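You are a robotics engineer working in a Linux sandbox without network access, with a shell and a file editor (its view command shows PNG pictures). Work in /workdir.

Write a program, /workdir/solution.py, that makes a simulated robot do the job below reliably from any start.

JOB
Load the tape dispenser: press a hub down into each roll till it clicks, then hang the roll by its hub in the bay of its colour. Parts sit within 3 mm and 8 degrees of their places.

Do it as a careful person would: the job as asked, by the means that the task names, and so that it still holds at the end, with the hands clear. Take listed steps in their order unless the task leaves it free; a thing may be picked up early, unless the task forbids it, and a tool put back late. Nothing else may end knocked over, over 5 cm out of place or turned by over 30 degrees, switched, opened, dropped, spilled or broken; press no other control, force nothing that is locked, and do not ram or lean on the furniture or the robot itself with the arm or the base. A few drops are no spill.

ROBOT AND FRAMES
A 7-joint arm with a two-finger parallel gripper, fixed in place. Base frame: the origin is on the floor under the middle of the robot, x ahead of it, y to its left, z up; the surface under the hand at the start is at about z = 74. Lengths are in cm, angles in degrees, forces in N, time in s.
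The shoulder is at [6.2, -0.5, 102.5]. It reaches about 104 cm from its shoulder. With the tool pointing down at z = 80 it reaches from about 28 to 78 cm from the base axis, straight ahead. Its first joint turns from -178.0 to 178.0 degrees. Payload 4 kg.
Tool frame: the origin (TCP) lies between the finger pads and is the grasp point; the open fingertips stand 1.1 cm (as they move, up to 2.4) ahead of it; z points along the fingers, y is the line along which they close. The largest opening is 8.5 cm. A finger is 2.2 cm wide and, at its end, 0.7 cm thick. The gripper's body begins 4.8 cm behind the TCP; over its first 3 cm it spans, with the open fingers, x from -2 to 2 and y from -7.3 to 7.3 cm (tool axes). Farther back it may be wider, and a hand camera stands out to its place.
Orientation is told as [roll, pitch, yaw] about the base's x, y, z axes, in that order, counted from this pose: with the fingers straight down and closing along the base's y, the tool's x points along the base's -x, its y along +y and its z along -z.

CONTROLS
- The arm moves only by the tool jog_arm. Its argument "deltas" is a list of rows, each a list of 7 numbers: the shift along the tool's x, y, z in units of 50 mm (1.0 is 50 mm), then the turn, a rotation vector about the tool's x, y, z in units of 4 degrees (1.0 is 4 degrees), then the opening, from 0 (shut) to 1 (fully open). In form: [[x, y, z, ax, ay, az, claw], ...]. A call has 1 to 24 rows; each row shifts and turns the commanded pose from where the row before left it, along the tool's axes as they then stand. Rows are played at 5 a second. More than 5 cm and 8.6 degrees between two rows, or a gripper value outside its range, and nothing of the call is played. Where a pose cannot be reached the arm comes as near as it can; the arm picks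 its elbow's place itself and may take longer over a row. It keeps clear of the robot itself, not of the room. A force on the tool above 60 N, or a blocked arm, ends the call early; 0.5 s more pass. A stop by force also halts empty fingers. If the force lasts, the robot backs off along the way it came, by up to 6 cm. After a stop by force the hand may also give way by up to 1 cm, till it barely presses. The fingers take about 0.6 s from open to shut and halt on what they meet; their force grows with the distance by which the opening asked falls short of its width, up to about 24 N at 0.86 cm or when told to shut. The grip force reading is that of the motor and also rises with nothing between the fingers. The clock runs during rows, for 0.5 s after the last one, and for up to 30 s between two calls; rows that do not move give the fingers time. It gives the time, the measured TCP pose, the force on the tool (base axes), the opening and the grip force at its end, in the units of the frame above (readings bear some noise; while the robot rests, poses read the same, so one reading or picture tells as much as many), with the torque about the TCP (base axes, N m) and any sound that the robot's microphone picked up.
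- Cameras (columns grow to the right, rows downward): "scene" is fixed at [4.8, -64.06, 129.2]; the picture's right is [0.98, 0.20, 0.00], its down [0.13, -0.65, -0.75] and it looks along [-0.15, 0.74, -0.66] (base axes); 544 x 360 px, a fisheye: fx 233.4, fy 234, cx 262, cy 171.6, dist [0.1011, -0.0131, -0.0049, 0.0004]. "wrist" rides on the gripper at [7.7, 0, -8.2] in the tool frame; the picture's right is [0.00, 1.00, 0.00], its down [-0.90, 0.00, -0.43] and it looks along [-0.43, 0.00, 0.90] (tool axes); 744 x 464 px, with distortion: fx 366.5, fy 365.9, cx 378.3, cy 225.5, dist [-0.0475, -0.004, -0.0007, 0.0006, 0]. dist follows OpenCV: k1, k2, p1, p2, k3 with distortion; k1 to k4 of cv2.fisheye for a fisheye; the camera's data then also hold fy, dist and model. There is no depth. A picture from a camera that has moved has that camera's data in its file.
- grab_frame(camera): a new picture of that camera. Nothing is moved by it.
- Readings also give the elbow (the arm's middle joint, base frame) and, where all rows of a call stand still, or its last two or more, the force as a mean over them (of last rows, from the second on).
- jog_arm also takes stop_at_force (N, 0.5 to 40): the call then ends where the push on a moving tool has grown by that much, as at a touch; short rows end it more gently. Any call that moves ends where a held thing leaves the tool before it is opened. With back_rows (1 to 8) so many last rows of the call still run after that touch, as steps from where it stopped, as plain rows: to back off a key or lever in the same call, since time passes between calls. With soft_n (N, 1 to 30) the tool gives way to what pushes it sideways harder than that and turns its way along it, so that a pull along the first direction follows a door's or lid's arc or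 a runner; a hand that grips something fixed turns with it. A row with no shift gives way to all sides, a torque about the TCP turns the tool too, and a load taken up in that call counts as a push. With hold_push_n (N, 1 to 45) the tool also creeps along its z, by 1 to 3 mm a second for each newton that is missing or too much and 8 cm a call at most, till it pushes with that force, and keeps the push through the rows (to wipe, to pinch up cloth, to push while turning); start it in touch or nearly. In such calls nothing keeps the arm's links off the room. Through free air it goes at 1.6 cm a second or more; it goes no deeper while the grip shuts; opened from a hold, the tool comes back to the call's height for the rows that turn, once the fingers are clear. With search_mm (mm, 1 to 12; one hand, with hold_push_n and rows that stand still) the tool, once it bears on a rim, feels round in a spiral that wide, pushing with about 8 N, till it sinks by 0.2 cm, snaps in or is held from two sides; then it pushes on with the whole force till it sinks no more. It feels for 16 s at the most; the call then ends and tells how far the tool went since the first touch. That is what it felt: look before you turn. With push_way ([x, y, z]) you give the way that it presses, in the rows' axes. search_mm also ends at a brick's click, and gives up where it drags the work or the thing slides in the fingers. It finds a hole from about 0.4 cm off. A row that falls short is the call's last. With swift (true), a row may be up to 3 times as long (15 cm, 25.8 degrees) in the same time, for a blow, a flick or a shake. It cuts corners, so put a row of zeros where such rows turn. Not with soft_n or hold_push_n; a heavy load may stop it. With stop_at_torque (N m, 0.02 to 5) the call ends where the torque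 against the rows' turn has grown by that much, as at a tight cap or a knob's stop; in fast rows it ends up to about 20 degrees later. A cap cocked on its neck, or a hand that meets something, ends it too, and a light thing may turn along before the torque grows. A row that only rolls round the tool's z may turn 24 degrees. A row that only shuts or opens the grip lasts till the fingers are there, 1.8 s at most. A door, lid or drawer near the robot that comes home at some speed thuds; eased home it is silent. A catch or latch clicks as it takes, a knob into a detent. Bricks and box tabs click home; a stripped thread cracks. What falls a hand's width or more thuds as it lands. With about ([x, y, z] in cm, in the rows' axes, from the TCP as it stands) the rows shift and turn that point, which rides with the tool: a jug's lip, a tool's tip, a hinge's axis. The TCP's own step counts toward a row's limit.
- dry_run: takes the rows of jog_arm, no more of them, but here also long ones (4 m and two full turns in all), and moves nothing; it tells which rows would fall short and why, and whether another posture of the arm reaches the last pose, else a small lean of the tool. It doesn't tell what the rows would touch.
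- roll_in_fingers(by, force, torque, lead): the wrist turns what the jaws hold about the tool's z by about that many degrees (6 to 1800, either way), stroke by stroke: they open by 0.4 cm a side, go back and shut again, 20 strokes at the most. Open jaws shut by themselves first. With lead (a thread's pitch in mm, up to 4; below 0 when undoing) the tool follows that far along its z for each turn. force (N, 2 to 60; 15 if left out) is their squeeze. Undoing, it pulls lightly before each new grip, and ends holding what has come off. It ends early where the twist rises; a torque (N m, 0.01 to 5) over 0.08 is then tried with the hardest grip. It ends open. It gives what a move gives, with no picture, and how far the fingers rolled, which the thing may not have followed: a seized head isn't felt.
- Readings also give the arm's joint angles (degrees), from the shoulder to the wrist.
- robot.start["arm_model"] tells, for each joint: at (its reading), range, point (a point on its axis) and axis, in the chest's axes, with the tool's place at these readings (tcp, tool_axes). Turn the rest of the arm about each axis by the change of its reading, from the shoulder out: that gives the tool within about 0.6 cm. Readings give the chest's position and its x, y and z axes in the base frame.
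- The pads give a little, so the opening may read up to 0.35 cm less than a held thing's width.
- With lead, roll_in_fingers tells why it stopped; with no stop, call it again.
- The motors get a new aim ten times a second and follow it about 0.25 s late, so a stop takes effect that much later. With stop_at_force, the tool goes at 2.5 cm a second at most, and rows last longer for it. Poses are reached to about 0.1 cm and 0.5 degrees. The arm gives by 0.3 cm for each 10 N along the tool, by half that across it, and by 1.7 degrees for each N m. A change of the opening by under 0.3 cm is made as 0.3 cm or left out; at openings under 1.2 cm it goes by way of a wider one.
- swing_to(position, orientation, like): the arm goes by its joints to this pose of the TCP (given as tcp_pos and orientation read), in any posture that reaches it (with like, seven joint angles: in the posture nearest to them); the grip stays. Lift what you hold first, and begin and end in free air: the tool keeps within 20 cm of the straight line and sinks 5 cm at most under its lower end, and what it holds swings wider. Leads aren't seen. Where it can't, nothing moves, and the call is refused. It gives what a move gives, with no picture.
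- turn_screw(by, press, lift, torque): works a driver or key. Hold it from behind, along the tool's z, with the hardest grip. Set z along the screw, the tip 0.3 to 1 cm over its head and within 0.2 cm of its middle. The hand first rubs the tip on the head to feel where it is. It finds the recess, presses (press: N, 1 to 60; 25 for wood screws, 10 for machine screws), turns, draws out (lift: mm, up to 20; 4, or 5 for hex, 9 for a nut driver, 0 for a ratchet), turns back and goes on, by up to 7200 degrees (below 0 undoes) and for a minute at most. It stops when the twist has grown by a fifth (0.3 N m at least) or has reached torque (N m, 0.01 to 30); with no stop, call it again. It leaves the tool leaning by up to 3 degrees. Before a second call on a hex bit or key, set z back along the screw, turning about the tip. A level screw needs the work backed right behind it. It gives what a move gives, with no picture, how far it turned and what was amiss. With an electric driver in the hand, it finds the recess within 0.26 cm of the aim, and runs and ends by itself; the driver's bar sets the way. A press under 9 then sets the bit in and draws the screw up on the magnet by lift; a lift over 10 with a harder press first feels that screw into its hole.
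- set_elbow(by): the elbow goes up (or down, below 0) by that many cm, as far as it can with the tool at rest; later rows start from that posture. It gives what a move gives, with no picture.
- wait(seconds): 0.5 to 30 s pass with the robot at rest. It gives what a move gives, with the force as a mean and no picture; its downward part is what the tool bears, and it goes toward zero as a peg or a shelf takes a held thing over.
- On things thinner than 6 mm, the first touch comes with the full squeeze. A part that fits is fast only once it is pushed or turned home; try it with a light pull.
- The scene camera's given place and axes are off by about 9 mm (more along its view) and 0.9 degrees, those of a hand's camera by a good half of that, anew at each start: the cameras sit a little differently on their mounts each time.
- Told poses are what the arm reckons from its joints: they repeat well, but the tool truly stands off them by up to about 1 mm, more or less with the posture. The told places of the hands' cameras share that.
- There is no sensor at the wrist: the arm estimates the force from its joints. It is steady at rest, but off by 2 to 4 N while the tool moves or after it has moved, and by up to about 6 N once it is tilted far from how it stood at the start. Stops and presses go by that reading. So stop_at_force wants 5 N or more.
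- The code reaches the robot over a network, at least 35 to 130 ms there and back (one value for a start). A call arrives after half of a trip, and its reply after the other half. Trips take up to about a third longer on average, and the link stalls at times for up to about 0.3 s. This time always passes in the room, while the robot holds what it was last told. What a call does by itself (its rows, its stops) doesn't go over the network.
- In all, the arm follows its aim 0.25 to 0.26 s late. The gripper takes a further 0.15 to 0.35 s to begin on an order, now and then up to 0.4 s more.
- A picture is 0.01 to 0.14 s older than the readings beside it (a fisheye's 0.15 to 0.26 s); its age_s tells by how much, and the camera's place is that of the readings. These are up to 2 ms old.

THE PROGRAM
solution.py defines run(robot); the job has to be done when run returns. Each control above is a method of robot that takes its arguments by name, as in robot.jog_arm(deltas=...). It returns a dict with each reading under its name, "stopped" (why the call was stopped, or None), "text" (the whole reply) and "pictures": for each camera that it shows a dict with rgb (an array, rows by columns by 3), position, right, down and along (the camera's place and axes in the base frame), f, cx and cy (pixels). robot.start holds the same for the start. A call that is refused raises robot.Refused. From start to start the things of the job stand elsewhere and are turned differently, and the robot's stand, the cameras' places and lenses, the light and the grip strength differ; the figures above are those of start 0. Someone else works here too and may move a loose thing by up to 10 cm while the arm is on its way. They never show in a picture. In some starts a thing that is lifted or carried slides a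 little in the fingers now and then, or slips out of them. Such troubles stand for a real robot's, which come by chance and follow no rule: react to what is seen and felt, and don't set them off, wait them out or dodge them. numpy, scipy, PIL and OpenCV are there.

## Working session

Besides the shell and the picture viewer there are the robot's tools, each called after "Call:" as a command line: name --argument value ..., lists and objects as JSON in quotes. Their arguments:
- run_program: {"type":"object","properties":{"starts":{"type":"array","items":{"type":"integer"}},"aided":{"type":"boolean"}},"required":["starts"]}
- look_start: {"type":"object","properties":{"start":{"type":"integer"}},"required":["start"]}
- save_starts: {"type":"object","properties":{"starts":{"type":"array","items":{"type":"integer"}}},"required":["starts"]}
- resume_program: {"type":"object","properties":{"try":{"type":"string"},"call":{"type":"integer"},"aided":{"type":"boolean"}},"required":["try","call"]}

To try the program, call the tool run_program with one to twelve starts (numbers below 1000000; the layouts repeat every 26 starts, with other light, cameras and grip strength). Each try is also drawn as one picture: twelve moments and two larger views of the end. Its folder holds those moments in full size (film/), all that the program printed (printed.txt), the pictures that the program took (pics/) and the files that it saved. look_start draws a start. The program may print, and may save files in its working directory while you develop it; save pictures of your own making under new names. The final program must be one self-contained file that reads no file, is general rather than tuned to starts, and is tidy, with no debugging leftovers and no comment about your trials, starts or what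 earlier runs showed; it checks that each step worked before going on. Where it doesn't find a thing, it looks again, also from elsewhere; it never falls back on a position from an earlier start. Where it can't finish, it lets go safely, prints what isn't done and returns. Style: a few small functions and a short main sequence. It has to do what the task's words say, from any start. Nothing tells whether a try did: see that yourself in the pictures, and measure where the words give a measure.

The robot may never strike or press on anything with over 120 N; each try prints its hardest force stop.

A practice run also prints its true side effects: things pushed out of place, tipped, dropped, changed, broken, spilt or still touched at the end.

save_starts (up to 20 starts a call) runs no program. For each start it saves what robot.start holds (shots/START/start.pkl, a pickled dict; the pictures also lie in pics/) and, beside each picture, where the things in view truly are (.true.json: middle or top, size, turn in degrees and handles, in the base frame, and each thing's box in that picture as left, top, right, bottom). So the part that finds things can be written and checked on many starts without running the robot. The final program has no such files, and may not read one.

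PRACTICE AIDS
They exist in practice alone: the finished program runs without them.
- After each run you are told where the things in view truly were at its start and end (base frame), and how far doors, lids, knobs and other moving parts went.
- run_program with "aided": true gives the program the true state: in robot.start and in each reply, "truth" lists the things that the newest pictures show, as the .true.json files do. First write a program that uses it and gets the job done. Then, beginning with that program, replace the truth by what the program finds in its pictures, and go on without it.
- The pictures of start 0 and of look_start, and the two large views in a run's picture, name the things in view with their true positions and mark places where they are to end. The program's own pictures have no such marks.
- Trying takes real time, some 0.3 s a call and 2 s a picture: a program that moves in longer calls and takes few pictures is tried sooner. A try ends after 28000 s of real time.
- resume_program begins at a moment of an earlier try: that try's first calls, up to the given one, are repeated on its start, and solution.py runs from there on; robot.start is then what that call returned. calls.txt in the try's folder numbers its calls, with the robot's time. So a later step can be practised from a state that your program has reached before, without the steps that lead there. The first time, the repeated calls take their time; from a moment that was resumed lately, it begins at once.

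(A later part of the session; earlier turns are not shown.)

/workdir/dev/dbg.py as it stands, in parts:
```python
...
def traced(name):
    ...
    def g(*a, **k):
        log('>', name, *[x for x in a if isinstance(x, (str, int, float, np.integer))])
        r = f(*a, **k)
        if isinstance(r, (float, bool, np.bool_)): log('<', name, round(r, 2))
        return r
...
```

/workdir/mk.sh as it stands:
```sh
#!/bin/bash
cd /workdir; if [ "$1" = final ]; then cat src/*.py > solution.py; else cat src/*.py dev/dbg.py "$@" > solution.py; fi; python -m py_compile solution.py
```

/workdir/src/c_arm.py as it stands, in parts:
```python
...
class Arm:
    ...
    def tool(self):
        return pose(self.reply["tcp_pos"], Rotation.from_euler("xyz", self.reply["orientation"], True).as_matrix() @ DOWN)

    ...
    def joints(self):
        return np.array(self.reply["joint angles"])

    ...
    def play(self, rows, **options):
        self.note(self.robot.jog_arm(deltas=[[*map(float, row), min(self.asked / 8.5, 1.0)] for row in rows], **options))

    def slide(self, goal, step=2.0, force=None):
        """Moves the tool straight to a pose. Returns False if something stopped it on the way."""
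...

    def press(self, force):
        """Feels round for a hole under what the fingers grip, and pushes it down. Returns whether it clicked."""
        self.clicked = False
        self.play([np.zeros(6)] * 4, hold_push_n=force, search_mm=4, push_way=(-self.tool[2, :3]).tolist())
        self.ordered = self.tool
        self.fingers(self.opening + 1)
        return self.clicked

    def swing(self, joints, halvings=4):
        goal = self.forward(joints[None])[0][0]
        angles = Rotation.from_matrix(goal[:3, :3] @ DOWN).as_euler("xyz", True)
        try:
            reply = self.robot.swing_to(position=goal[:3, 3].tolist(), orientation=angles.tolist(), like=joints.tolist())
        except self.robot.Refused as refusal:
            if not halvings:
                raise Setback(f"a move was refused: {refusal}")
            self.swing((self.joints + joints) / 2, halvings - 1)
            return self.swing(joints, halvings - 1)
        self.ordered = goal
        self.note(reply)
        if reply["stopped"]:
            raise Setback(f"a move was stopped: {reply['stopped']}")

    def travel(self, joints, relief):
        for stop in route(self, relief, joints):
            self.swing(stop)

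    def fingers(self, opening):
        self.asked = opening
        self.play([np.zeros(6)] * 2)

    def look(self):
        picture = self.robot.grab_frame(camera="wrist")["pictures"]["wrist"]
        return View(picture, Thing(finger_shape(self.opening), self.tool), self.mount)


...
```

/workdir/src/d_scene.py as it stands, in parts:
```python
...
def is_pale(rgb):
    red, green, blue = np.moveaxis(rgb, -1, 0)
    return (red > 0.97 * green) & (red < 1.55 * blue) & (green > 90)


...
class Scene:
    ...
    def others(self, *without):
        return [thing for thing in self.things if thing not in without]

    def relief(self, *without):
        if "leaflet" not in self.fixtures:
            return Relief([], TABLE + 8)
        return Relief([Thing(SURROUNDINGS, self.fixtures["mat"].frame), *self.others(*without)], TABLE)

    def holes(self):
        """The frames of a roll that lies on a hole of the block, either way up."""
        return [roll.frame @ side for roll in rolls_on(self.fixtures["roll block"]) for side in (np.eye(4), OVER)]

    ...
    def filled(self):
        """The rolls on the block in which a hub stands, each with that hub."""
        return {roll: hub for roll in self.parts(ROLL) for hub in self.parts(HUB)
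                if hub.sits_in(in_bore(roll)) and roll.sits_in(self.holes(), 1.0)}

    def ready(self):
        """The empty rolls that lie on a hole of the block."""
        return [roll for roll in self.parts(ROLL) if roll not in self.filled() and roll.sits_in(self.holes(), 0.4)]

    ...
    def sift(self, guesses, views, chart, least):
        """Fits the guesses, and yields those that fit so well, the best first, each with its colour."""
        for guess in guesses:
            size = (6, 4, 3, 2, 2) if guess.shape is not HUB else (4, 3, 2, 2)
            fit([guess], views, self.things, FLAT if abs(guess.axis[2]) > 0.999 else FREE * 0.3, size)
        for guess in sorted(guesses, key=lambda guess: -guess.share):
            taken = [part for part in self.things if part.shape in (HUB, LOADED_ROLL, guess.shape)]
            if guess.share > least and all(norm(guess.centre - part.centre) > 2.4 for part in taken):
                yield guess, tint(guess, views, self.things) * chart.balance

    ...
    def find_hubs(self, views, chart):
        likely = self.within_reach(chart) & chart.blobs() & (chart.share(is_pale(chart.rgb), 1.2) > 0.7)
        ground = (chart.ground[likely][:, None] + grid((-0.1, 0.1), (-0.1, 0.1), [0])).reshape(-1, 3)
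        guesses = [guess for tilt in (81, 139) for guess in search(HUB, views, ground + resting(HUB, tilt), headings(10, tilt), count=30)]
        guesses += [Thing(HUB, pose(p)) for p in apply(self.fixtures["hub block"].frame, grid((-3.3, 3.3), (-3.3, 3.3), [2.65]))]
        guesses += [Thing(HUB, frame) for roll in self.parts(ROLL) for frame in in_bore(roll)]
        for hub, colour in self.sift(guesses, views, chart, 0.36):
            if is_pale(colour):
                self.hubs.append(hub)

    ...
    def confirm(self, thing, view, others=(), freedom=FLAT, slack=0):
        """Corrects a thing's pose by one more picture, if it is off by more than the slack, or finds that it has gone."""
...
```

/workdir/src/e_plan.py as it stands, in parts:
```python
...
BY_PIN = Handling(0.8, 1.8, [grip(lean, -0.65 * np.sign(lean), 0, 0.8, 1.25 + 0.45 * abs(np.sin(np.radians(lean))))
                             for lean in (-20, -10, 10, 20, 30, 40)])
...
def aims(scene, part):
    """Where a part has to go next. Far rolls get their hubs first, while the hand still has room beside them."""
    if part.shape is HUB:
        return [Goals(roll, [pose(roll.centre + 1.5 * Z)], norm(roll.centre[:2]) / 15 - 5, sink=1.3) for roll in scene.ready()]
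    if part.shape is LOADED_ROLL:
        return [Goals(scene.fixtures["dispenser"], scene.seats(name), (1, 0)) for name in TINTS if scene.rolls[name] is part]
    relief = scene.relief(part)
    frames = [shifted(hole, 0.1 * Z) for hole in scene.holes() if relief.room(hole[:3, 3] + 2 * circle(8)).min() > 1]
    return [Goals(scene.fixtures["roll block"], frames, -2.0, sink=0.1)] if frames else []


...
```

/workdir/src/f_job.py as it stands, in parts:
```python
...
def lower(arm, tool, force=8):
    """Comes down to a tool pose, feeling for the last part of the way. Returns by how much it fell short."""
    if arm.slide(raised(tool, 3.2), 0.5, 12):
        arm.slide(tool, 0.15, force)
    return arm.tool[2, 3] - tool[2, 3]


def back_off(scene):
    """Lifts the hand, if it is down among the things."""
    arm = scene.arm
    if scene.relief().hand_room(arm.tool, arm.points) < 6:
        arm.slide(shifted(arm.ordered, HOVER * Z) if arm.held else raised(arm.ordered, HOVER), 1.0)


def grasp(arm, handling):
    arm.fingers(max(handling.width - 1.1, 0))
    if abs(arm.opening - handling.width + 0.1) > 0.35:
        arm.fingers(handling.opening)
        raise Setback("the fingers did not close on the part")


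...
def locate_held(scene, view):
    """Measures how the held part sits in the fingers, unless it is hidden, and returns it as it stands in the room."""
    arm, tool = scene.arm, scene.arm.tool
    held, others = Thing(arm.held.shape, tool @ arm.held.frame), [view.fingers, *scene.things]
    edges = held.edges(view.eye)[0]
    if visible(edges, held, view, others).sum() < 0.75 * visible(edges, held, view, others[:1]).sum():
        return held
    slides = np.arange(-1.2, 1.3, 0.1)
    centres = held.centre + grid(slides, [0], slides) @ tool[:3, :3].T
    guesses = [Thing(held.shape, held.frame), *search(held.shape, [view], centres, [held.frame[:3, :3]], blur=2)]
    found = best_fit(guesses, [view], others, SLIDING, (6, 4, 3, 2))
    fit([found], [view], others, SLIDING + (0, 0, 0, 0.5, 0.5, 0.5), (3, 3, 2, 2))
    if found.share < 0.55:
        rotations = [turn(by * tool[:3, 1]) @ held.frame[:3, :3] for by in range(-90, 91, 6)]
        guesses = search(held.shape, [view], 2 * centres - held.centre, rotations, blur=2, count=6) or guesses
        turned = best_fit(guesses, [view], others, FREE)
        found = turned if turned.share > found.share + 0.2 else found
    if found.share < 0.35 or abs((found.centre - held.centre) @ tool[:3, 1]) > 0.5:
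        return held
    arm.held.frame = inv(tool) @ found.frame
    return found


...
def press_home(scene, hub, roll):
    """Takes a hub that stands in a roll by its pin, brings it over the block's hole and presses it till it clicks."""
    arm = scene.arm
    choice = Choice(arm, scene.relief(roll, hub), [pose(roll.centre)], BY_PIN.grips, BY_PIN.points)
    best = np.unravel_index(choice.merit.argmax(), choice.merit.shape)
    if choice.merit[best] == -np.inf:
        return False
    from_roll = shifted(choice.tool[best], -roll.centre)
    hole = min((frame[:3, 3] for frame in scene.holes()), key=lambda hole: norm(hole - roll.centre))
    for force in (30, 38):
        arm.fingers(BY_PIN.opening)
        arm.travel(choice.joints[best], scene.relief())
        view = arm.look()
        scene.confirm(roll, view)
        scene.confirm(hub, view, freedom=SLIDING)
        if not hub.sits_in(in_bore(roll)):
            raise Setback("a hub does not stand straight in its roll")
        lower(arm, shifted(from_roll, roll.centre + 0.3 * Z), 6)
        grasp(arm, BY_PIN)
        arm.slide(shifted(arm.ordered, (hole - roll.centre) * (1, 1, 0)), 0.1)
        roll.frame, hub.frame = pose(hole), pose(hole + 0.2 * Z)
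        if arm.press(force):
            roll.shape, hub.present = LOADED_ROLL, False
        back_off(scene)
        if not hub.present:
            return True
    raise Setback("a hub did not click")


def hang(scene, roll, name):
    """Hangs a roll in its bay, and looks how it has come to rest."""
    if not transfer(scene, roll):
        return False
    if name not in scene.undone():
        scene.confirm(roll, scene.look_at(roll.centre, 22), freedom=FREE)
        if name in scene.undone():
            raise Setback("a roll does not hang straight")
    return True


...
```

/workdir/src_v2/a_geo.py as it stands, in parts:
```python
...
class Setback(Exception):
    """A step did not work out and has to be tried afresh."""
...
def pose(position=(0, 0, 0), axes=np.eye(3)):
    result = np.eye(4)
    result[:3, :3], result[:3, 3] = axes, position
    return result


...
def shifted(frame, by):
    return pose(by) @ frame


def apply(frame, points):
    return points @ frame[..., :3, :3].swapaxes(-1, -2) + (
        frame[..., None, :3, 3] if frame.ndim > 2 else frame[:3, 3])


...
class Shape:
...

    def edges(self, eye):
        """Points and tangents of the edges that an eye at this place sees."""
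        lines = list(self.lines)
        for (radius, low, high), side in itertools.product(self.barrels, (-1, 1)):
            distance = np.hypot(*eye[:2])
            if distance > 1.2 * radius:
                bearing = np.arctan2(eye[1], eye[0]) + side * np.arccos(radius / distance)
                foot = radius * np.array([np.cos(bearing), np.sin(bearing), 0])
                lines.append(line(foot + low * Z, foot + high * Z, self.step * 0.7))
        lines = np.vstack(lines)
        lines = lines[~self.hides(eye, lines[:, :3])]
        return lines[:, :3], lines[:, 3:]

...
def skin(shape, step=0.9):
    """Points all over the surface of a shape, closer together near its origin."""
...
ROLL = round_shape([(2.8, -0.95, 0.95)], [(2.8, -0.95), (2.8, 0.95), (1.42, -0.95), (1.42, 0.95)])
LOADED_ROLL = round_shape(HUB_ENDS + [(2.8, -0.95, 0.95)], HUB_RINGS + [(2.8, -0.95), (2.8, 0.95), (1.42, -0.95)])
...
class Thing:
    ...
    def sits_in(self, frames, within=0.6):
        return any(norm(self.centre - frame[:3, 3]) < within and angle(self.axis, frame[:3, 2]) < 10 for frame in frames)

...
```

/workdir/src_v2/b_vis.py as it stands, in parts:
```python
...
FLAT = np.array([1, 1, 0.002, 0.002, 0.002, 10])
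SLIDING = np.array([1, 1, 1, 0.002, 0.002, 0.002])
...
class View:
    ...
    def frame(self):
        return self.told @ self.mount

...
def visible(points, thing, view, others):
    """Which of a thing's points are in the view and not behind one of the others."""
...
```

```bash
cd /workdir; sed -i "s/log('<', name, round(r, 2))/log('<', name, round(float(r), 2))/" dev/dbg.py; for s in 130 131 138 139 140; do echo "== $s"; grep -h -B3 -A1 " jog 4 " runs/016_start$s/log.txt | grep -v " off \[\|^--" | sed -e "s/'mean force': \[[^]]*\],* *//; s/the tool went since the first touch/went/; s/; the commanded.*//; s/'stopped': 'stopped in row 4://" | cut -c1-200; done | head -90
```

```text
== 130
[168]   #60 jog 2  [71.08, 40.3, 81.23] F [-1.2, -1.3, -0.1] w 0.82 
[169]   #61 jog 1  [71.18, 40.36, 81.26] F [-1.2, -1.7, -0.5] w 0.82 
[186]   #62 jog 4  [71.06, 40.5, 81.09] F [1.4, -6.5, 5.7] w 0.82 {'went': [-0.15, 0.09, -0.1]}
[188]   #63 jog 2  [71.05, 40.49, 81.12] F [0.1, -1.7, 0.8] w 1.77 
[201]   #70 jog 2  [71.25, 40.39, 81.34] F [1.1, -1.2, -0.4] w 0.82 
[202]   #71 jog 2  [71.2, 40.34, 81.35] F [2.3, -1.2, -0.5] w 0.82 
[219]   #72 jog 4  [71.2, 40.44, 81.14] F [6.3, -6.8, 6.9] w 0.82 {'went': [-0.05, 0.03, -0.16]}
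[221]   #73 jog 2  [71.16, 40.44, 81.15] F [0.3, -2.9, 0.1] w 1.8 
== 131
[160]   #59 jog 2  [72.18, 33.42, 81.33] F [-1.1, -0.4, 0.6] w 0.81 
[161]   #60 jog 1  [72.18, 33.41, 81.33] F [-1.0, -0.5, 0.6] w 0.81 
[178]   #61 jog 4  [72.09, 33.44, 81.19] F [-2.7, -4.3, 8.6] w 0.81 {'went': [-0.16, 0.0, -0.12]}
[180]   #62 jog 2  [72.08, 33.41, 81.11] F [-0.5, -1.4, 0.3] w 1.83 
[192]   #69 jog 2  [72.08, 33.45, 81.4] F [-0.8, -1.2, 0.1] w 0.81 
[193]   #70 jog 1  [72.22, 33.42, 81.35] F [-1.1, -0.3, 1.0] w 0.81 
[210]   #71 jog 4  [71.9, 33.4, 81.24] F [0.0, -3.9, 8.7] w 0.81 {'went': [-0.34, -0.02, -0.11]}
[212]   #72 jog 2  [71.89, 33.39, 81.25] F [-1.4, -0.7, 0.0] w 1.83 
[316]   #110 jog 2  [63.13, 33.48, 81.34] F [-0.5, -0.8, 1.7] w 0.81 
[317]   #111 jog 3  [62.94, 33.63, 81.35] F [-1.2, -1.2, 1.3] w 0.81 
[335]   #112 jog 4  [63.0, 33.71, 81.04] F [-5.0, -3.2, 7.7] w 0.81 {'went': [0.03, 0.06, -0.09]}
[337]   #113 jog 2  [62.97, 33.7, 81.08] F [-1.8, -1.3, 1.0] w 1.77 
[350]   #120 jog 2  [62.96, 33.7, 81.31] F [0.3, -0.4, 0.9] w 0.81 
[350]   #121 jog 1  [62.88, 33.65, 81.35] F [0.4, -0.5, 0.9] w 0.81 
[368]   #122 jog 4  [62.89, 33.7, 81.16] F [-1.3, -7.0, 9.3] w 0.81 {'went': [-0.05, 0.02, -0.14]}
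[369]   #123 jog 2  [62.9, 33.67, 81.08] F [-0.7, -1.0, 0.9] w 1.77 
[422]   #143 jog 2  [62.84, 33.61, 81.36] F [-0.3, -0.2, 1.7] w 0.81 
[423]   #144 jog 2  [62.91, 33.49, 81.37] F [-0.3, -0.2, 1.6] w 0.81 
[441]   #145 jog 4  [62.87, 33.6, 81.2] F [-4.2, 2.0, 7.1] w 0.81 {'went': [-0.08, 0.07, -0.14]}
[442]   #146 jog 2  [62.86, 33.59, 81.21] F [-1.0, 0.9, -0.5] w 1.77 
[455]   #153 jog 2  [62.83, 33.71, 81.4] F [-1.0, -0.8, 1.1] w 0.81 
[456]   #154 jog 3  [62.93, 33.57, 81.4] F [-1.9, -0.3, 1.2] w 0.81 
[474]   #155 jog 4  [62.97, 33.59, 81.23] F [-3.0, -6.4, 9.9] w 0.81 {'went': [0.01, -0.01, -0.13]}
[475]   #156 jog 2  [63.01, 33.61, 81.19] F [-1.1, 0.5, 1.0] w 1.83 
== 138
[138]   #48 jog 2  [66.75, 27.8, 81.34] F [0.8, -1.5, 1.7] w 0.81 
[138]   #49 jog 1  [66.75, 27.81, 81.34] F [0.8, -1.5, 1.6] w 0.81 
[156]   #50 jog 4  [66.55, 27.81, 81.25] F [3.1, -5.5, 7.0] w 0.81 {'went': [-0.21, 0.0, -0.05]}
[157]   #51 jog 2  [66.56, 27.8, 81.28] F [0.9, -0.5, -0.6] w 1.77 
[170]   #58 jog 2  [66.62, 27.78, 81.31] F [0.4, -1.9, 1.2] w 0.81 
[171]   #59 jog 1  [66.62, 27.78, 81.31] F [0.4, -1.8, 1.2] w 0.81 
[188]   #60 jog 4  [66.24, 27.9, 81.21] F [-1.3, -10.1, 9.4] w 0.81 {'went': [-0.43, 0.14, -0.07]}
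[190]   #61 jog 2  [66.24, 27.88, 81.17] F [1.2, -1.2, 0.6] w 1.77 
[337]   #116 jog 2  [67.69, 36.85, 81.3] F [0.8, -0.7, 0.2] w 0.81 
[338]   #117 jog 1  [67.64, 36.77, 81.31] F [1.2, 0.2, -0.2] w 0.81 
[355]   #118 jog 4  [67.65, 36.82, 81.21] F [6.4, -5.7, 7.6] w 0.81 {'went': [-0.03, 0.01, -0.06]}
[357]   #119 jog 2  [67.68, 36.81, 81.15] F [1.0, -1.3, 0.6] w 1.77 
[370]   #126 jog 2  [67.43, 36.98, 81.38] F [-0.9, -1.3, 1.5] w 0.81 
[371]   #127 jog 3  [67.72, 36.74, 81.39] F [-1.2, -0.1, 0.4] w 0.81 
[379]   #128 jog 4  [67.91, 36.52, 81.05] F [-1.0, -1.6, 3.4] w 0.81 { it sank and bears again, or is held from two sides
[380]   #129 jog 2  [68.01, 36.49, 80.94] F [0.2, 0.0, 1.1] w 1.77 
[483]   #171 jog 2  [59.1, 37.63, 81.36] F [0.1, -1.2, 1.1] w 0.81 
[485]   #172 jog 8  [58.69, 38.18, 81.36] F [0.8, -1.3, 0.6] w 0.81 
[495]   #173 jog 4  [58.94, 38.37, 81.0] F [-1.6, -3.2, 2.5] w 0.81 { it sank and bears again, or is held from two sides
[496]   #174 jog 2  [59.07, 38.45, 80.95] F [0.3, -1.0, 1.9] w 1.83 
== 139
[177]   #63 jog 2  [66.58, 33.21, 81.31] F [-0.9, -1.5, 0.8] w 0.8 
[177]   #64 jog 1  [66.49, 33.29, 81.3] F [-0.1, -1.7, 1.5] w 0.8 
[194]   #65 jog 4  [66.33, 33.26, 81.13] F [4.0, -7.7, 8.8] w 0.8 {'went': [-0.22, -0.06, -0.07]}
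[196]   #66 jog 2  [66.33, 33.24, 81.07] F [-0.8, -2.0, 1.2] w 1.76 
[209]   #73 jog 2  [66.42, 33.23, 81.28] F [-0.5, -1.6, 0.9] w 0.8 
[210]   #74 jog 2  [66.53, 33.25, 81.3] F [-1.3, -1.7, 1.2] w 0.8 
[218]   #75 jog 4  [66.74, 32.94, 80.9] F [-2.2, -2.3, 4.9] w 0.8 { it sank and bears again, or is held from two sides
[219]   #76 jog 2  [66.83, 32.97, 80.9] F [-0.8, -1.3, 3.3] w 1.76 
== 140
[150]   #58 jog 2  [71.42, 42.81, 81.31] F [0.8, 1.2, 1.0] w 0.79 
[150]   #59 jog 1  [71.41, 42.81, 81.31] F [0.7, 1.1, 1.0] w 0.79 
[168]   #60 jog 4  [71.08, 42.91, 81.17] F [3.4, -7.2, 7.2] w 0.79 {'went': [-0.39, 0.06, -0.11]}
[170]   #61 jog 2  [71.05, 42.91, 81.14] F [0.8, -0.6, 0.4] w 1.85 
[183]   #68 jog 2  [71.14, 42.86, 81.27] F [1.9, -1.5, 2.4] w 0.79 
[184]   #69 jog 3  [71.34, 42.82, 81.28] F [0.1, -1.0, 1.4] w 0.79 
[201]   #70 jog 4  [71.17, 43.08, 81.15] F [5.1, -6.3, 8.2] w 0.79 {'went': [-0.2, 0.25, -0.1]}
[203]   #71 jog 2  [71.19, 43.05, 81.18] F [1.2, -1.7, -0.2] w 1.85 
[316]   #119 jog 2  [62.68, 43.41, 81.3] F [2.5, -1.1, 0.1] w 0.79 
[317]   #120 jog 3  [62.44, 43.58, 81.33] F [1.8, -2.1, -0.6] w 0.79 
[334]   #121 jog 4  [62.25, 43.81, 81.05] F [5.2, -10.7, 8.5] w 0.79 {'went': [-0.26, 0.18, -0.04]}
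[336]   #122 jog 2  [62.24, 43.82, 81.08] F [1.4, -2.7, 2.0] w 1.75 
[389]   #145 jog 2  [62.15, 44.02, 81.32] F [2.4, -3.0, -0.1] w 0.79 
[390]   #146 jog 6  [62.34, 43.57, 81.29] F [1.5, -0.6, 0.2] w 0.79 
[408]   #147 jog 4  [62.18, 43.43, 81.04] F [6.4, -9.4, 9.1] w 0.79 {'went': [-0.2, -0.16, -0.07]}
[410]   #148 jog 2  [62.19, 43.41, 81.07] F [1.4, -3.5, 2.0] w 1.82 
[421] < lower 0.06
[423]   #155 jog 2  [62.07, 43.63, 81.32] F [1.5, -3.4, -0.9] w 0.79 
[424]   #156 jog 4  [62.43, 43.52, 81.32] F [-0.3, -2.0, -0.3] w 0.79 
[438]   #157 jog 4  [62.25, 43.53, 80.93] F [-2.4, -3.9, 3.4] w 0.79 { it sank and bears again, or is held from two sides
[439]   #158 jog 2  [62.3, 43.5, 80.95] F [0.9, -2.5, 2.5] w 1.75 
```

```bash
cd /workdir; grep -n "survey\|SETBACK\|^.\{0,8\} move\|> transfer\|> press" runs/016_start131/log.txt | tail -22 | cut -c1-260; echo; grep -n "survey\|SETBACK\|^.\{0,8\} move\|> transfer\|> press" runs/016_start140/log.txt | tail -16 | cut -c1-260; grep -h " held " runs/016_start1*/log.txt | sed -e "s/array//; s/  */ /g" | cut -c1-150 | head -40
```

```text
125:[235] survey {'cream': ([71.9, 33.3, 77.2], 0, 0.8, True), 'red': ([62.9, 33.5, 77.2], 0, 0.95, True), 'blue': ([71.6, 24.3, 77.2], 0, 0.91, True), 'green': ([62.8, 24.6, 77.2], 0, 0.91, True)}
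126:[235] survey [([71.9, 33.3, 77.4], 0, 0.74), ([70.1, -12.4, 77.3], 0, 0.73), ([76.1, -29.1, 75.5], 79, 0.64), ([59.8, -31.2, 75.5], 81, 0.52), ([71.2, 33.0, 79.9], 138, 0.38)]
127:[235] > press_home
129:[235] > transfer
130:[235] move w3.1 merit 5.9 lean 0 [62.91 33.51 78.66]
131:[235] move w3.1 merit 5.9 lean 0 [71.63 24.3  78.66]
132:[235] move w3.1 merit 5.7 lean 0 [62.81 24.56 78.66]
173:[299] > press_home
210:[371] SETBACK a hub did not click
212:[371] > survey
221:[392] survey {'roll block': ([67.3, 28.7], 0.92), 'mat': ([75.1, 6.2], 0.9), 'leaflet': ([83.3, 6.1], 0.79), 'hub block': ([66.7, -15.7], 0.97), 'dispenser': ([68.3, 0.7], 0.69)}
222:[392] survey {'cream': ([71.9, 32.9, 77.2], 0, 0.79, True), 'red': ([62.7, 33.6, 77.2], 0, 0.78, True), 'blue': ([71.4, 24.1, 77.2], 0, 0.93, True), 'green': ([63.1, 24.4, 77.2], 0, 0.9, True)}
223:[392] survey [([62.8, 33.5, 77.4], 0, 0.8), ([72.0, 32.9, 77.4], 0, 0.78), ([76.1, -29.2, 75.4], 79, 0.62), ([59.8, -31.2, 75.4], 80, 0.49), ([71.9, 32.1, 80.0], 137, 0.37)]
224:[392] > press_home
261:[477] SETBACK a hub did not click
263:[477] > survey
272:[499] survey {'roll block': ([67.1, 28.4], 0.92), 'mat': ([75.1, 6.2], 0.91), 'leaflet': ([83.2, 6.1], 0.8), 'hub block': ([66.7, -15.7], 0.9), 'dispenser': ([68.3, 0.8], 0.68)}
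273:[499] survey {'cream': ([71.9, 32.5, 77.2], 0, 0.77, True), 'red': ([62.8, 33.4, 77.2], 0, 0.76, True), 'blue': ([71.0, 23.9, 77.2], 0, 0.92, True), 'green': ([63.0, 24.4, 77.2], 0, 0.91, True)}
274:[499] survey [([62.8, 33.4, 77.4], 0, 0.78), ([72.0, 32.5, 77.4], 0, 0.76), ([76.1, -29.1, 75.5], 80, 0.64), ([59.8, -31.2, 75.5], 81, 0.52), ([71.4, 31.9, 80.0], 138, 0.39), ([62.6, 32.7, 79.9], 140, 0.38)]
275:[499] > transfer
276:[499] move w5.6 merit 0.8 lean -20 [71.36 23.43 77.25]
277:[499] move w5.6 merit 1.3 lean 40 [52.91 -2.43 75.55]

126:[226] survey [([61.0, -13.9, 76.1], 80, 0.74), ([71.5, 43.1, 77.4], 0, 0.73), ([67.2, -2.7, 77.3], 0, 0.65), ([70.2, -16.3, 75.5], 82, 0.57), ([71.2, 42.5, 80.1], 139, 0.38)]
127:[226] > press_home
129:[226] > transfer
135:[251] move w3.1 merit 2.6 lean 60 [62.49 43.37 78.66]
136:[251] move w3.1 merit 2.4 lean 70 [70.66 33.79 78.66]
137:[251] move w3.1 merit 2.1 lean 60 [62.03 34.58 78.65]
179:[298] > press_home
203:[340] SETBACK a thing is not where it should be
205:[340] > survey
214:[361] survey {'roll block': ([66.6, 38.6], 0.95), 'mat': ([73.2, 15.6], 0.93), 'leaflet': ([81.3, 15.2], 0.65), 'hub block': ([63.7, -5.8], 0.86), 'dispenser': ([64.0, 11.9], 0.72)}
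215:[361] survey {'cream': ([71.4, 42.9, 77.2], 0, 0.71, True), 'red': ([62.1, 44.0, 77.2], 0, 0.85, True), 'blue': ([70.5, 33.9, 77.2], 0, 0.94, True), 'green': ([62.2, 34.5, 77.2], 0, 0.89, True)}
216:[361] survey [([62.1, 43.9, 77.9], 0, 0.82), ([71.4, 42.9, 77.4], 0, 0.66), ([67.2, -2.7, 77.3], 0, 0.65), ([70.1, -16.4, 75.9], 144, 0.45), ([70.9, 42.4, 80.2], 138, 0.42)]
217:[361] > press_home
255:[442] > transfer
256:[442] move w5.6 merit 1.0 lean -20 [70.94 33.75 77.25]
257:[442] move w5.6 merit 1.1 lean 20 [52.99 -1.08 75.55]
[140] held HUB view 14 seen 62/62/86 share 0.60 shift [ 0.17 -0.01 0.24] 0.5 ('err', ([-0.1 , -0.03, 0.13]))
[142] held HUB view 15 seen 63/63/85 share 0.72 shift [0.03 0.01 0.02] 0.8 ('err', ([-0.11, 0.01, 0.16]))
[148] held HUB view 16 seen 62/62/86 share 0.70 shift [-0.05 -0.01 0.06] 0.5 ('err', ([-0.02, -0.03, 0.11]))
[318] held HUB view 29 seen 133/133/151 share 0.73 shift [ 0.02 0.02 -0.06] 1.7 ('err', ([-0.03, 0.04, 0.04]))
[321] held HUB view 30 seen 131/131/149 share 0.76 shift [ 0.01 0.02 -0.03] 0.5 ('err', ([0.01, 0.09, 0.07]))
[131] held HUB view 14 seen 70/70/96 share 0.69 shift [-0.11 -0.05 -0.05] 0.6 ('err', ([-0.06, 0.02, 0.07]))
[133] held HUB view 15 seen 71/71/96 share 0.63 shift [ 0.02 0.03 -0.05] 0.1 ('err', ([-0.13, 0.02, 0.04]))
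[139] held HUB view 16 seen 61/71/96 share 0.60 shift [-0.06 0.01 0.14] 1.4 ('err', ([0. , 0.08, 0.01]))
[286] held HUB view 26 seen 84/84/109 share 0.67 shift [-0.06 0.02 -0.17] 1.3 ('err', ([-0.02, 0.13, 0.03]))
[289] held HUB view 27 seen 83/83/109 share 0.70 shift [ 0. -0.01 0.03] 0.1 ('err', ([0.03, 0.13, 0.03]))
[295] held HUB view 28 seen 61/83/109 share 0.00 shift [0. 0. 0.] 0.0 ('err', ([-0.05, 0.08, 0.04]))
[566] held ROLL view 46 seen 86/86/106 share 0.84 shift [-0.1 -0. 0.11] 1.0 ('err', ([ 0.03, 0.03, -0.06]))
[569] held ROLL view 47 seen 86/86/106 share 0.87 shift [ 0.02 -0.02 -0.02] 0.6 ('err', ([-0.04, 0.03, 0.01]))
[163] held HUB view 14 seen 17/17/110 share 0.46 shift [-0.3 -0.04 0.14] 0.9 ('err', ([-0.3 , 0.07, -0.16]))
[166] held HUB view 15 seen 14/14/107 share 0.60 shift [ 0.09 -0.02 -0.06] 0.1 ('err', ([-0.15, 0.13, -0.17]))
[149] held HUB view 14 seen 16/16/115 share 0.45 shift [-0.19 -0.04 0.16] 0.1 ('err', ([-0.17, 0.06, -0.15]))
[152] held HUB view 15 seen 19/19/115 share 0.48 shift [ 0.15 -0.1 -0.24] 0.2 ('err', ([-0.01, 0.1 , 0.1 ]))
[142] held HUB view 14 seen 92/92/162 share 0.66 shift [-0.07 0. 0.03] 0.6 ('err', ([-0.05, 0.01, 0.07]))
[145] held HUB view 15 seen 92/92/162 share 0.67 shift [0.02 0. 0.01] 0.3 ('err', ([-0.05, 0.02, 0.06]))
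[111] held HUB view 11 seen 89/89/115 share 0.79 shift [ 0.01 -0.01 -0.12] 0.5 ('err', ([ 0.09, -0.06, -0.01]))
[114] held HUB view 12 seen 88/88/115 share 0.72 shift [-0.02 -0. -0.01] 0.1 ('err', ([ 0.1 , -0.07, 0.01]))
[120] held HUB view 13 seen 59/87/115 share 0.00 shift [0. 0. 0.] 0.0 ('err', ([ 0.02, -0.01, -0.02]))
[260] held ROLL view 23 seen 130/130/152 share 0.56 shift [-0.03 -0. -0.1 ] 1.0 ('err', ([ 0.07, -0.11, -0.04]))
[263] held ROLL view 24 seen 132/132/153 share 0.64 shift [ 0.05 -0.05 -0.07] 1.2 ('err', ([ 0.13, -0.04, 0.07]))
[269] held ROLL view 25 seen 130/130/154 share 0.73 shift [-0.03 0.04 0.01] 0.8 ('err', ([0.11, 0.01, 0.03]))
[302] held HUB view 27 seen 99/99/127 share 0.70 shift [-0.2 -0.04 0.06] 0.7 ('err', ([ 0.21, 0.02, -0.01]))
[305] held HUB view 28 seen 100/100/127 share 0.67 shift [0.03 0. 0.04] 0.1 ('err', ([ 0.17, -0.03, -0.06]))
[311] held HUB view 29 seen 59/100/127 share 0.00 shift [0. 0. 0.] 0.0 ('err', ([ 0.11, -0.02, -0.02]))
[379] #128 jog 4 [67.91, 36.52, 81.05] F [-1.0, -1.6, 3.4] w 0.81 {'stopped': 'stopped in row 4: it sank and bears again, or is held from two sides; t
[450] held HUB view 36 seen 72/72/99 share 0.63 shift [-0.02 0.02 0.11] 0.4 ('err', ([ 0.12, -0.06, -0.04]))
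[453] held HUB view 37 seen 72/72/99 share 0.67 shift [-0.02 -0.05 0. ] 0.4 ('err', ([ 0.07, -0.04, -0.1 ]))
[459] held HUB view 38 seen 61/74/99 share 0.66 shift [ 0.02 0.03 -0.04] 0.2 ('err', ([ 0.09, -0.05, 0. ]))
[495] #173 jog 4 [58.94, 38.37, 81.0] F [-1.6, -3.2, 2.5] w 0.81 {'stopped': 'stopped in row 4: it sank and bears again, or is held from two sides; th
[554] held HUB view 44 seen 73/73/99 share 0.74 shift [-0.01 -0. -0.03] 0.9 ('err', ([ 0.08, -0.04, 0.04]))
[557] held HUB view 45 seen 73/73/99 share 0.66 shift [-0.02 0.03 -0.02] 0.1 ('err', ([ 0.09, -0.03, 0.02]))
[146] held HUB view 14 seen 69/69/96 share 0.55 shift [-0.11 0.01 0.06] 0.7 ('err', ([-0.05, -0.05, -0.02]))
[149] held HUB view 15 seen 69/69/95 share 0.69 shift [-0.01 -0.02 -0.01] 0.6 ('err', ([-0.02, -0.02, 0.01]))
[154] held HUB view 16 seen 62/71/95 share 0.67 shift [-0.04 0.01 0.13] 1.4 ('err', ([ 0.04, -0.03, -0.1 ]))
[218] #75 jog 4 [66.74, 32.94, 80.9] F [-2.2, -2.3, 4.9] w 0.8 {'stopped': 'stopped in row 4: it sank and bears again, or is held from two sides; the 
[279] held HUB view 23 seen 17/17/111 share 0.44 shift [-0.22 0.02 0.22] 0.7 ('err', ([-0.06, -0.21, -0.2 ]))
```

```bash
cd /workdir; python - <<'E'
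p='src/c_arm.py'; s=open(p).read()
i=s.index('    def press(self'); j=s.index('    def swing(self')
s=s[:i]+'''    def press(self):
        """Pushes down on what is under the fingers, and eases off again."""
        start = self.ordered
        self.slide(shifted(start, -2.8 * Z), 0.12, 30)
        self.slide(start, 0.5)

    def feel_for_hole(self):
        """Rubs what the fingers grip round on the surface under it, till it sinks in."""
        self.play([np.zeros(6)] * 4, hold_push_n=25, search_mm=4, push_way=(-self.tool[2, :3]).tolist())
        self.ordered = self.tool

'''+s[j:]
open(p,'w').write(s)

p='src/f_job.py'; s=open(p).read()
i=s.index('    from_roll = shifted'); j=s.index('def hang(')
s=s[:i]+'''    from_roll, arm.clicked = shifted(choice.tool[best], -roll.centre), False
    arm.fingers(BY_PIN.opening)
    arm.travel(choice.joints[best], scene.relief())
    view = arm.look()
    for thing, freedom in ((scene.fixtures["roll block"], FLAT), (roll, FLAT), (hub, SLIDING)):
        scene.confirm(thing, view, freedom=freedom)
    if roll not in scene.filled():
        raise Setback("a hub does not stand straight in its roll")
    hole = min((frame[:3, 3] for frame in scene.holes()), key=lambda hole: norm(hole - roll.centre))
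    lower(arm, shifted(from_roll, roll.centre + 0.3 * Z), 6)
    grasp(arm, BY_PIN)
    arm.slide(shifted(arm.ordered, (hole - roll.centre) * (1, 1, 0)), 0.1)
    roll.frame, hub.frame = pose(hole), pose(hole + 0.2 * Z)
    for action in (arm.press, arm.feel_for_hole, arm.press):
        if not arm.clicked:
            action()
    arm.fingers(BY_PIN.opening)
    if not arm.clicked:
        raise Setback("a hub did not click")
    roll.shape, hub.present = LOADED_ROLL, False
    back_off(scene)
    return True


'''+s[j:]
s=s.replace('''    edges = held.edges(view.eye)[0]
    if visible(edges, held, view, others).sum() < 0.75 * visible(edges, held, view, others[:1]).sum():
''','''    if visible(held.edges(view.eye)[0], held, view, others).mean() < 0.4:
''')
open(p,'w').write(s)

p='src/e_plan.py'; s=open(p).read()
s=s.replace('frames, -2.0, sink=0.1)] if frames','frames, sink=0.1)] if frames')
open(p,'w').write(s)

p='src/a_geo.py'; s=open(p).read()
s=s.replace('''    def edges(self, eye):
        points, tangents = self.shape.edges''','''    def overlaps(self, other):
        points = apply(inv(other.frame) @ self.frame, skin(self.shape))
        inside = [(points @ planes[:, :3].T + planes[:, 3] < -0.1).all(1) for planes in other.shape.planes]
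        return norm(self.centre - other.centre) < 1.5 or np.any(inside, 0).mean() > 0.03

    def edges(self, eye):
        points, tangents = self.shape.edges''')
open(p,'w').write(s)

p='src/d_scene.py'; s=open(p).read()
s=s.replace("all(norm(guess.centre - part.centre) > 2.4 for part in taken)","not any(guess.overlaps(part) for part in taken)")
s=s.replace("roll.sits_in(self.holes(), 0.4)]","roll.sits_in(self.holes(), 0.7)]")
s=s.replace('''            if is_pale(colour):
''','''            if is_pale(colour) and len(self.hubs) < sum(roll.shape is ROLL for roll in self.rolls.values()):
''')
open(p,'w').write(s)
E
cat dev/p7.py; cat dev/p8.py | head -40
```

```text
exec(open('dev/t.py').read())
np.set_printoptions(legacy='1.25')
def truth(vs):
    T={}; H=[]
    for v in vs:
        for t in v.truth:
            T[t['name']]=t
            if t['name']=='tape hub' and all(norm(np.subtract(t['centre'],h['centre']))>1 for h in H): H.append(t)
    return T,H
def yaw(t): return np.degrees(np.arctan2(t.frame[1,0],t.frame[0,0]))
class A: pass
for d in sorted(glob.glob('runs/00[78]_start*'))[int(sys.argv[1])::2]:
    arm=A(); arm.mount=np.eye(4); arm.fingers=lambda w: 0; arm.held=None; sc=Scene(arm)
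    it=iter([load(f'{d}/s{i}.pkl',arm.mount) for i in range(6)]+[load(f'{d}/r{min(i,len(glob.glob(d+"/r?.pkl"))-1)}.pkl',arm.mount) for i in range(4)])
    vs=[]
    sc.look_from=lambda tools: (vs.append(next(it)),vs[-1])[1]
    t0=time.time(); sc.survey(); T,H=truth(vs)
    dp=sc.fixtures['dispenser']
    print(d[-3:],round(time.time()-t0,1),{k:round(t.share,2) for k,t in sc.fixtures.items()},(dp.centre-T['tape dispenser']['centre'])[:2].round(2),round((yaw(dp)-T['tape dispenser']['yaw']+180)%360-180,1))
    print('   ',list(sc.bays.values()),[round(norm(r.centre-T[k+' tape roll']['centre']),2) for k,r in sc.rolls.items()],[(round(t.share,2),round(min(norm(t.centre-h['centre']) for h in H),1)) for t in sc.hubs])
    pickle.dump(({k:(t.frame) for k,t in sc.fixtures.items()},{k:t.frame for k,t in sc.rolls.items()},[t.frame for t in sc.hubs]),open(f'{d}/scene.pk','wb'))
exec(open('dev/t.py').read())
np.set_printoptions(legacy='1.25', precision=2)
class A: pass
rng = np.random.default_rng(0); E = []
for d in sorted(glob.glob('runs/00[78]_start*'))[int(sys.argv[1])::2]:
    mount = np.load(f'{d}/mount.npy'); out = []
    for f in sorted(glob.glob(d + '/h?0.pkl')):
        vs = [load(f, mount), load(f.replace('0.pkl', '1.pkl'), mount)]; v = vs[0]
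        h = min([t for t in v.truth if t['name'] == 'tape hub'], key=lambda t: norm(v.project(np.array(t['centre'])) - (372, 232)))
        if h['tilt'] < 10: continue
        arm = A(); arm.fingers = lambda w: 0; sc = Scene(arm); it = iter(vs + [vs[0]]); sc.look_at = lambda *a: next(it)
        hub = Thing(HUB, pose(h['centre'] + rng.uniform(-.4, .4, 3), tipped(rng.uniform(0, 360), 81))); sc.examine(hub)
        out.append(f"{norm(hub.centre - h['centre']):.2f} t{angle(hub.axis, Z) - h['tilt']:.0f} s{hub.share:.2f}")
    print(d[-3:], ' | '.join(out))
```

```bash
cd /workdir; python - <<'E'
p='src/d_scene.py'; s=open(p).read()
s=s.replace('''            if is_pale(colour) and len(self.hubs) < sum(roll.shape is ROLL for roll in self.rolls.values()):
''','''            if is_pale(colour):
''')
open(p,'w').write(s)
E
(python dev/p7.py 0 > /tmp/a0 2>&1 & python dev/p7.py 1 > /tmp/a1 2>&1; wait); cat /tmp/a0 /tmp/a1 | grep -v "roll block" | cut -c1-200; ./mk.sh
```

```text
    [-8.1, -2.7, 2.7, 8.1] [0.06, 0.1, 0.05, 0.08] [(0.84, 0.2), (0.8, 0.2), (0.65, 0.2), (0.6, 0.0)]
    [-8.1, -2.7, 2.7, 8.1] [0.05, 0.08, 0.07, 0.08] [(0.83, 0.2), (0.76, 0.1), (0.65, 0.2), (0.59, 0.2)]
    [-8.1, -2.7, 2.7, 8.1] [0.19, 0.1, 0.15, 0.19] [(0.78, 0.4), (0.7, 0.3), (0.56, 0.2), (0.51, 0.3), (0.38, 18.8)]
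    [-8.1, -2.7, 2.7, 8.1] [0.07, 0.06, 0.12, 0.06] [(0.74, 0.2), (0.64, 0.1), (0.58, 0.3), (0.44, 0.2)]
    [-8.1, -2.7, 2.7, 8.1] [0.07, 0.06, 0.06, 0.06] [(0.82, 0.2), (0.81, 0.1), (0.8, 0.2), (0.74, 0.2)]
    [-8.1, -2.7, 2.7, 8.1] [0.05, 0.06, 0.05, 0.07] [(0.74, 0.1), (0.68, 0.1), (0.67, 0.1), (0.6, 0.1)]
    [-8.1, -2.7, 2.7, 8.1] [0.06, 0.06, 0.07, 0.08] [(0.83, 0.2), (0.77, 0.1), (0.64, 0.0), (0.6, 0.2)]
    [-8.1, -2.7, 2.7, 8.1] [0.06, 0.08, 0.08, 0.07] [(0.86, 0.2), (0.81, 0.2), (0.73, 0.2), (0.44, 0.2)]
    [-8.1, -2.7, 2.7, 8.1] [0.12, 0.09, 0.16, 0.14] [(0.78, 0.1), (0.78, 0.2), (0.73, 0.2), (0.51, 0.4)]
    [-8.1, -2.7, 2.7, 8.1] [0.1, 0.06, 0.11, 0.11] [(0.78, 0.2), (0.78, 0.2), (0.67, 0.2), (0.48, 0.2)]
    [-8.1, -2.7, 2.7, 8.1] [0.08, 0.06, 0.06, 0.09] [(0.84, 0.2), (0.81, 0.2), (0.76, 0.2), (0.73, 0.2)]
    [-8.1, -2.7, 2.7, 8.1] [0.06, 0.07, 0.08, 0.08] [(0.8, 0.2), (0.79, 0.1), (0.73, 0.1), (0.6, 0.1)]
    [-8.1, -2.7, 2.7, 8.1] [0.06, 0.1, 0.1, 0.05] [(0.82, 0.2), (0.74, 0.2), (0.62, 0.1), (0.49, 0.2)]
```

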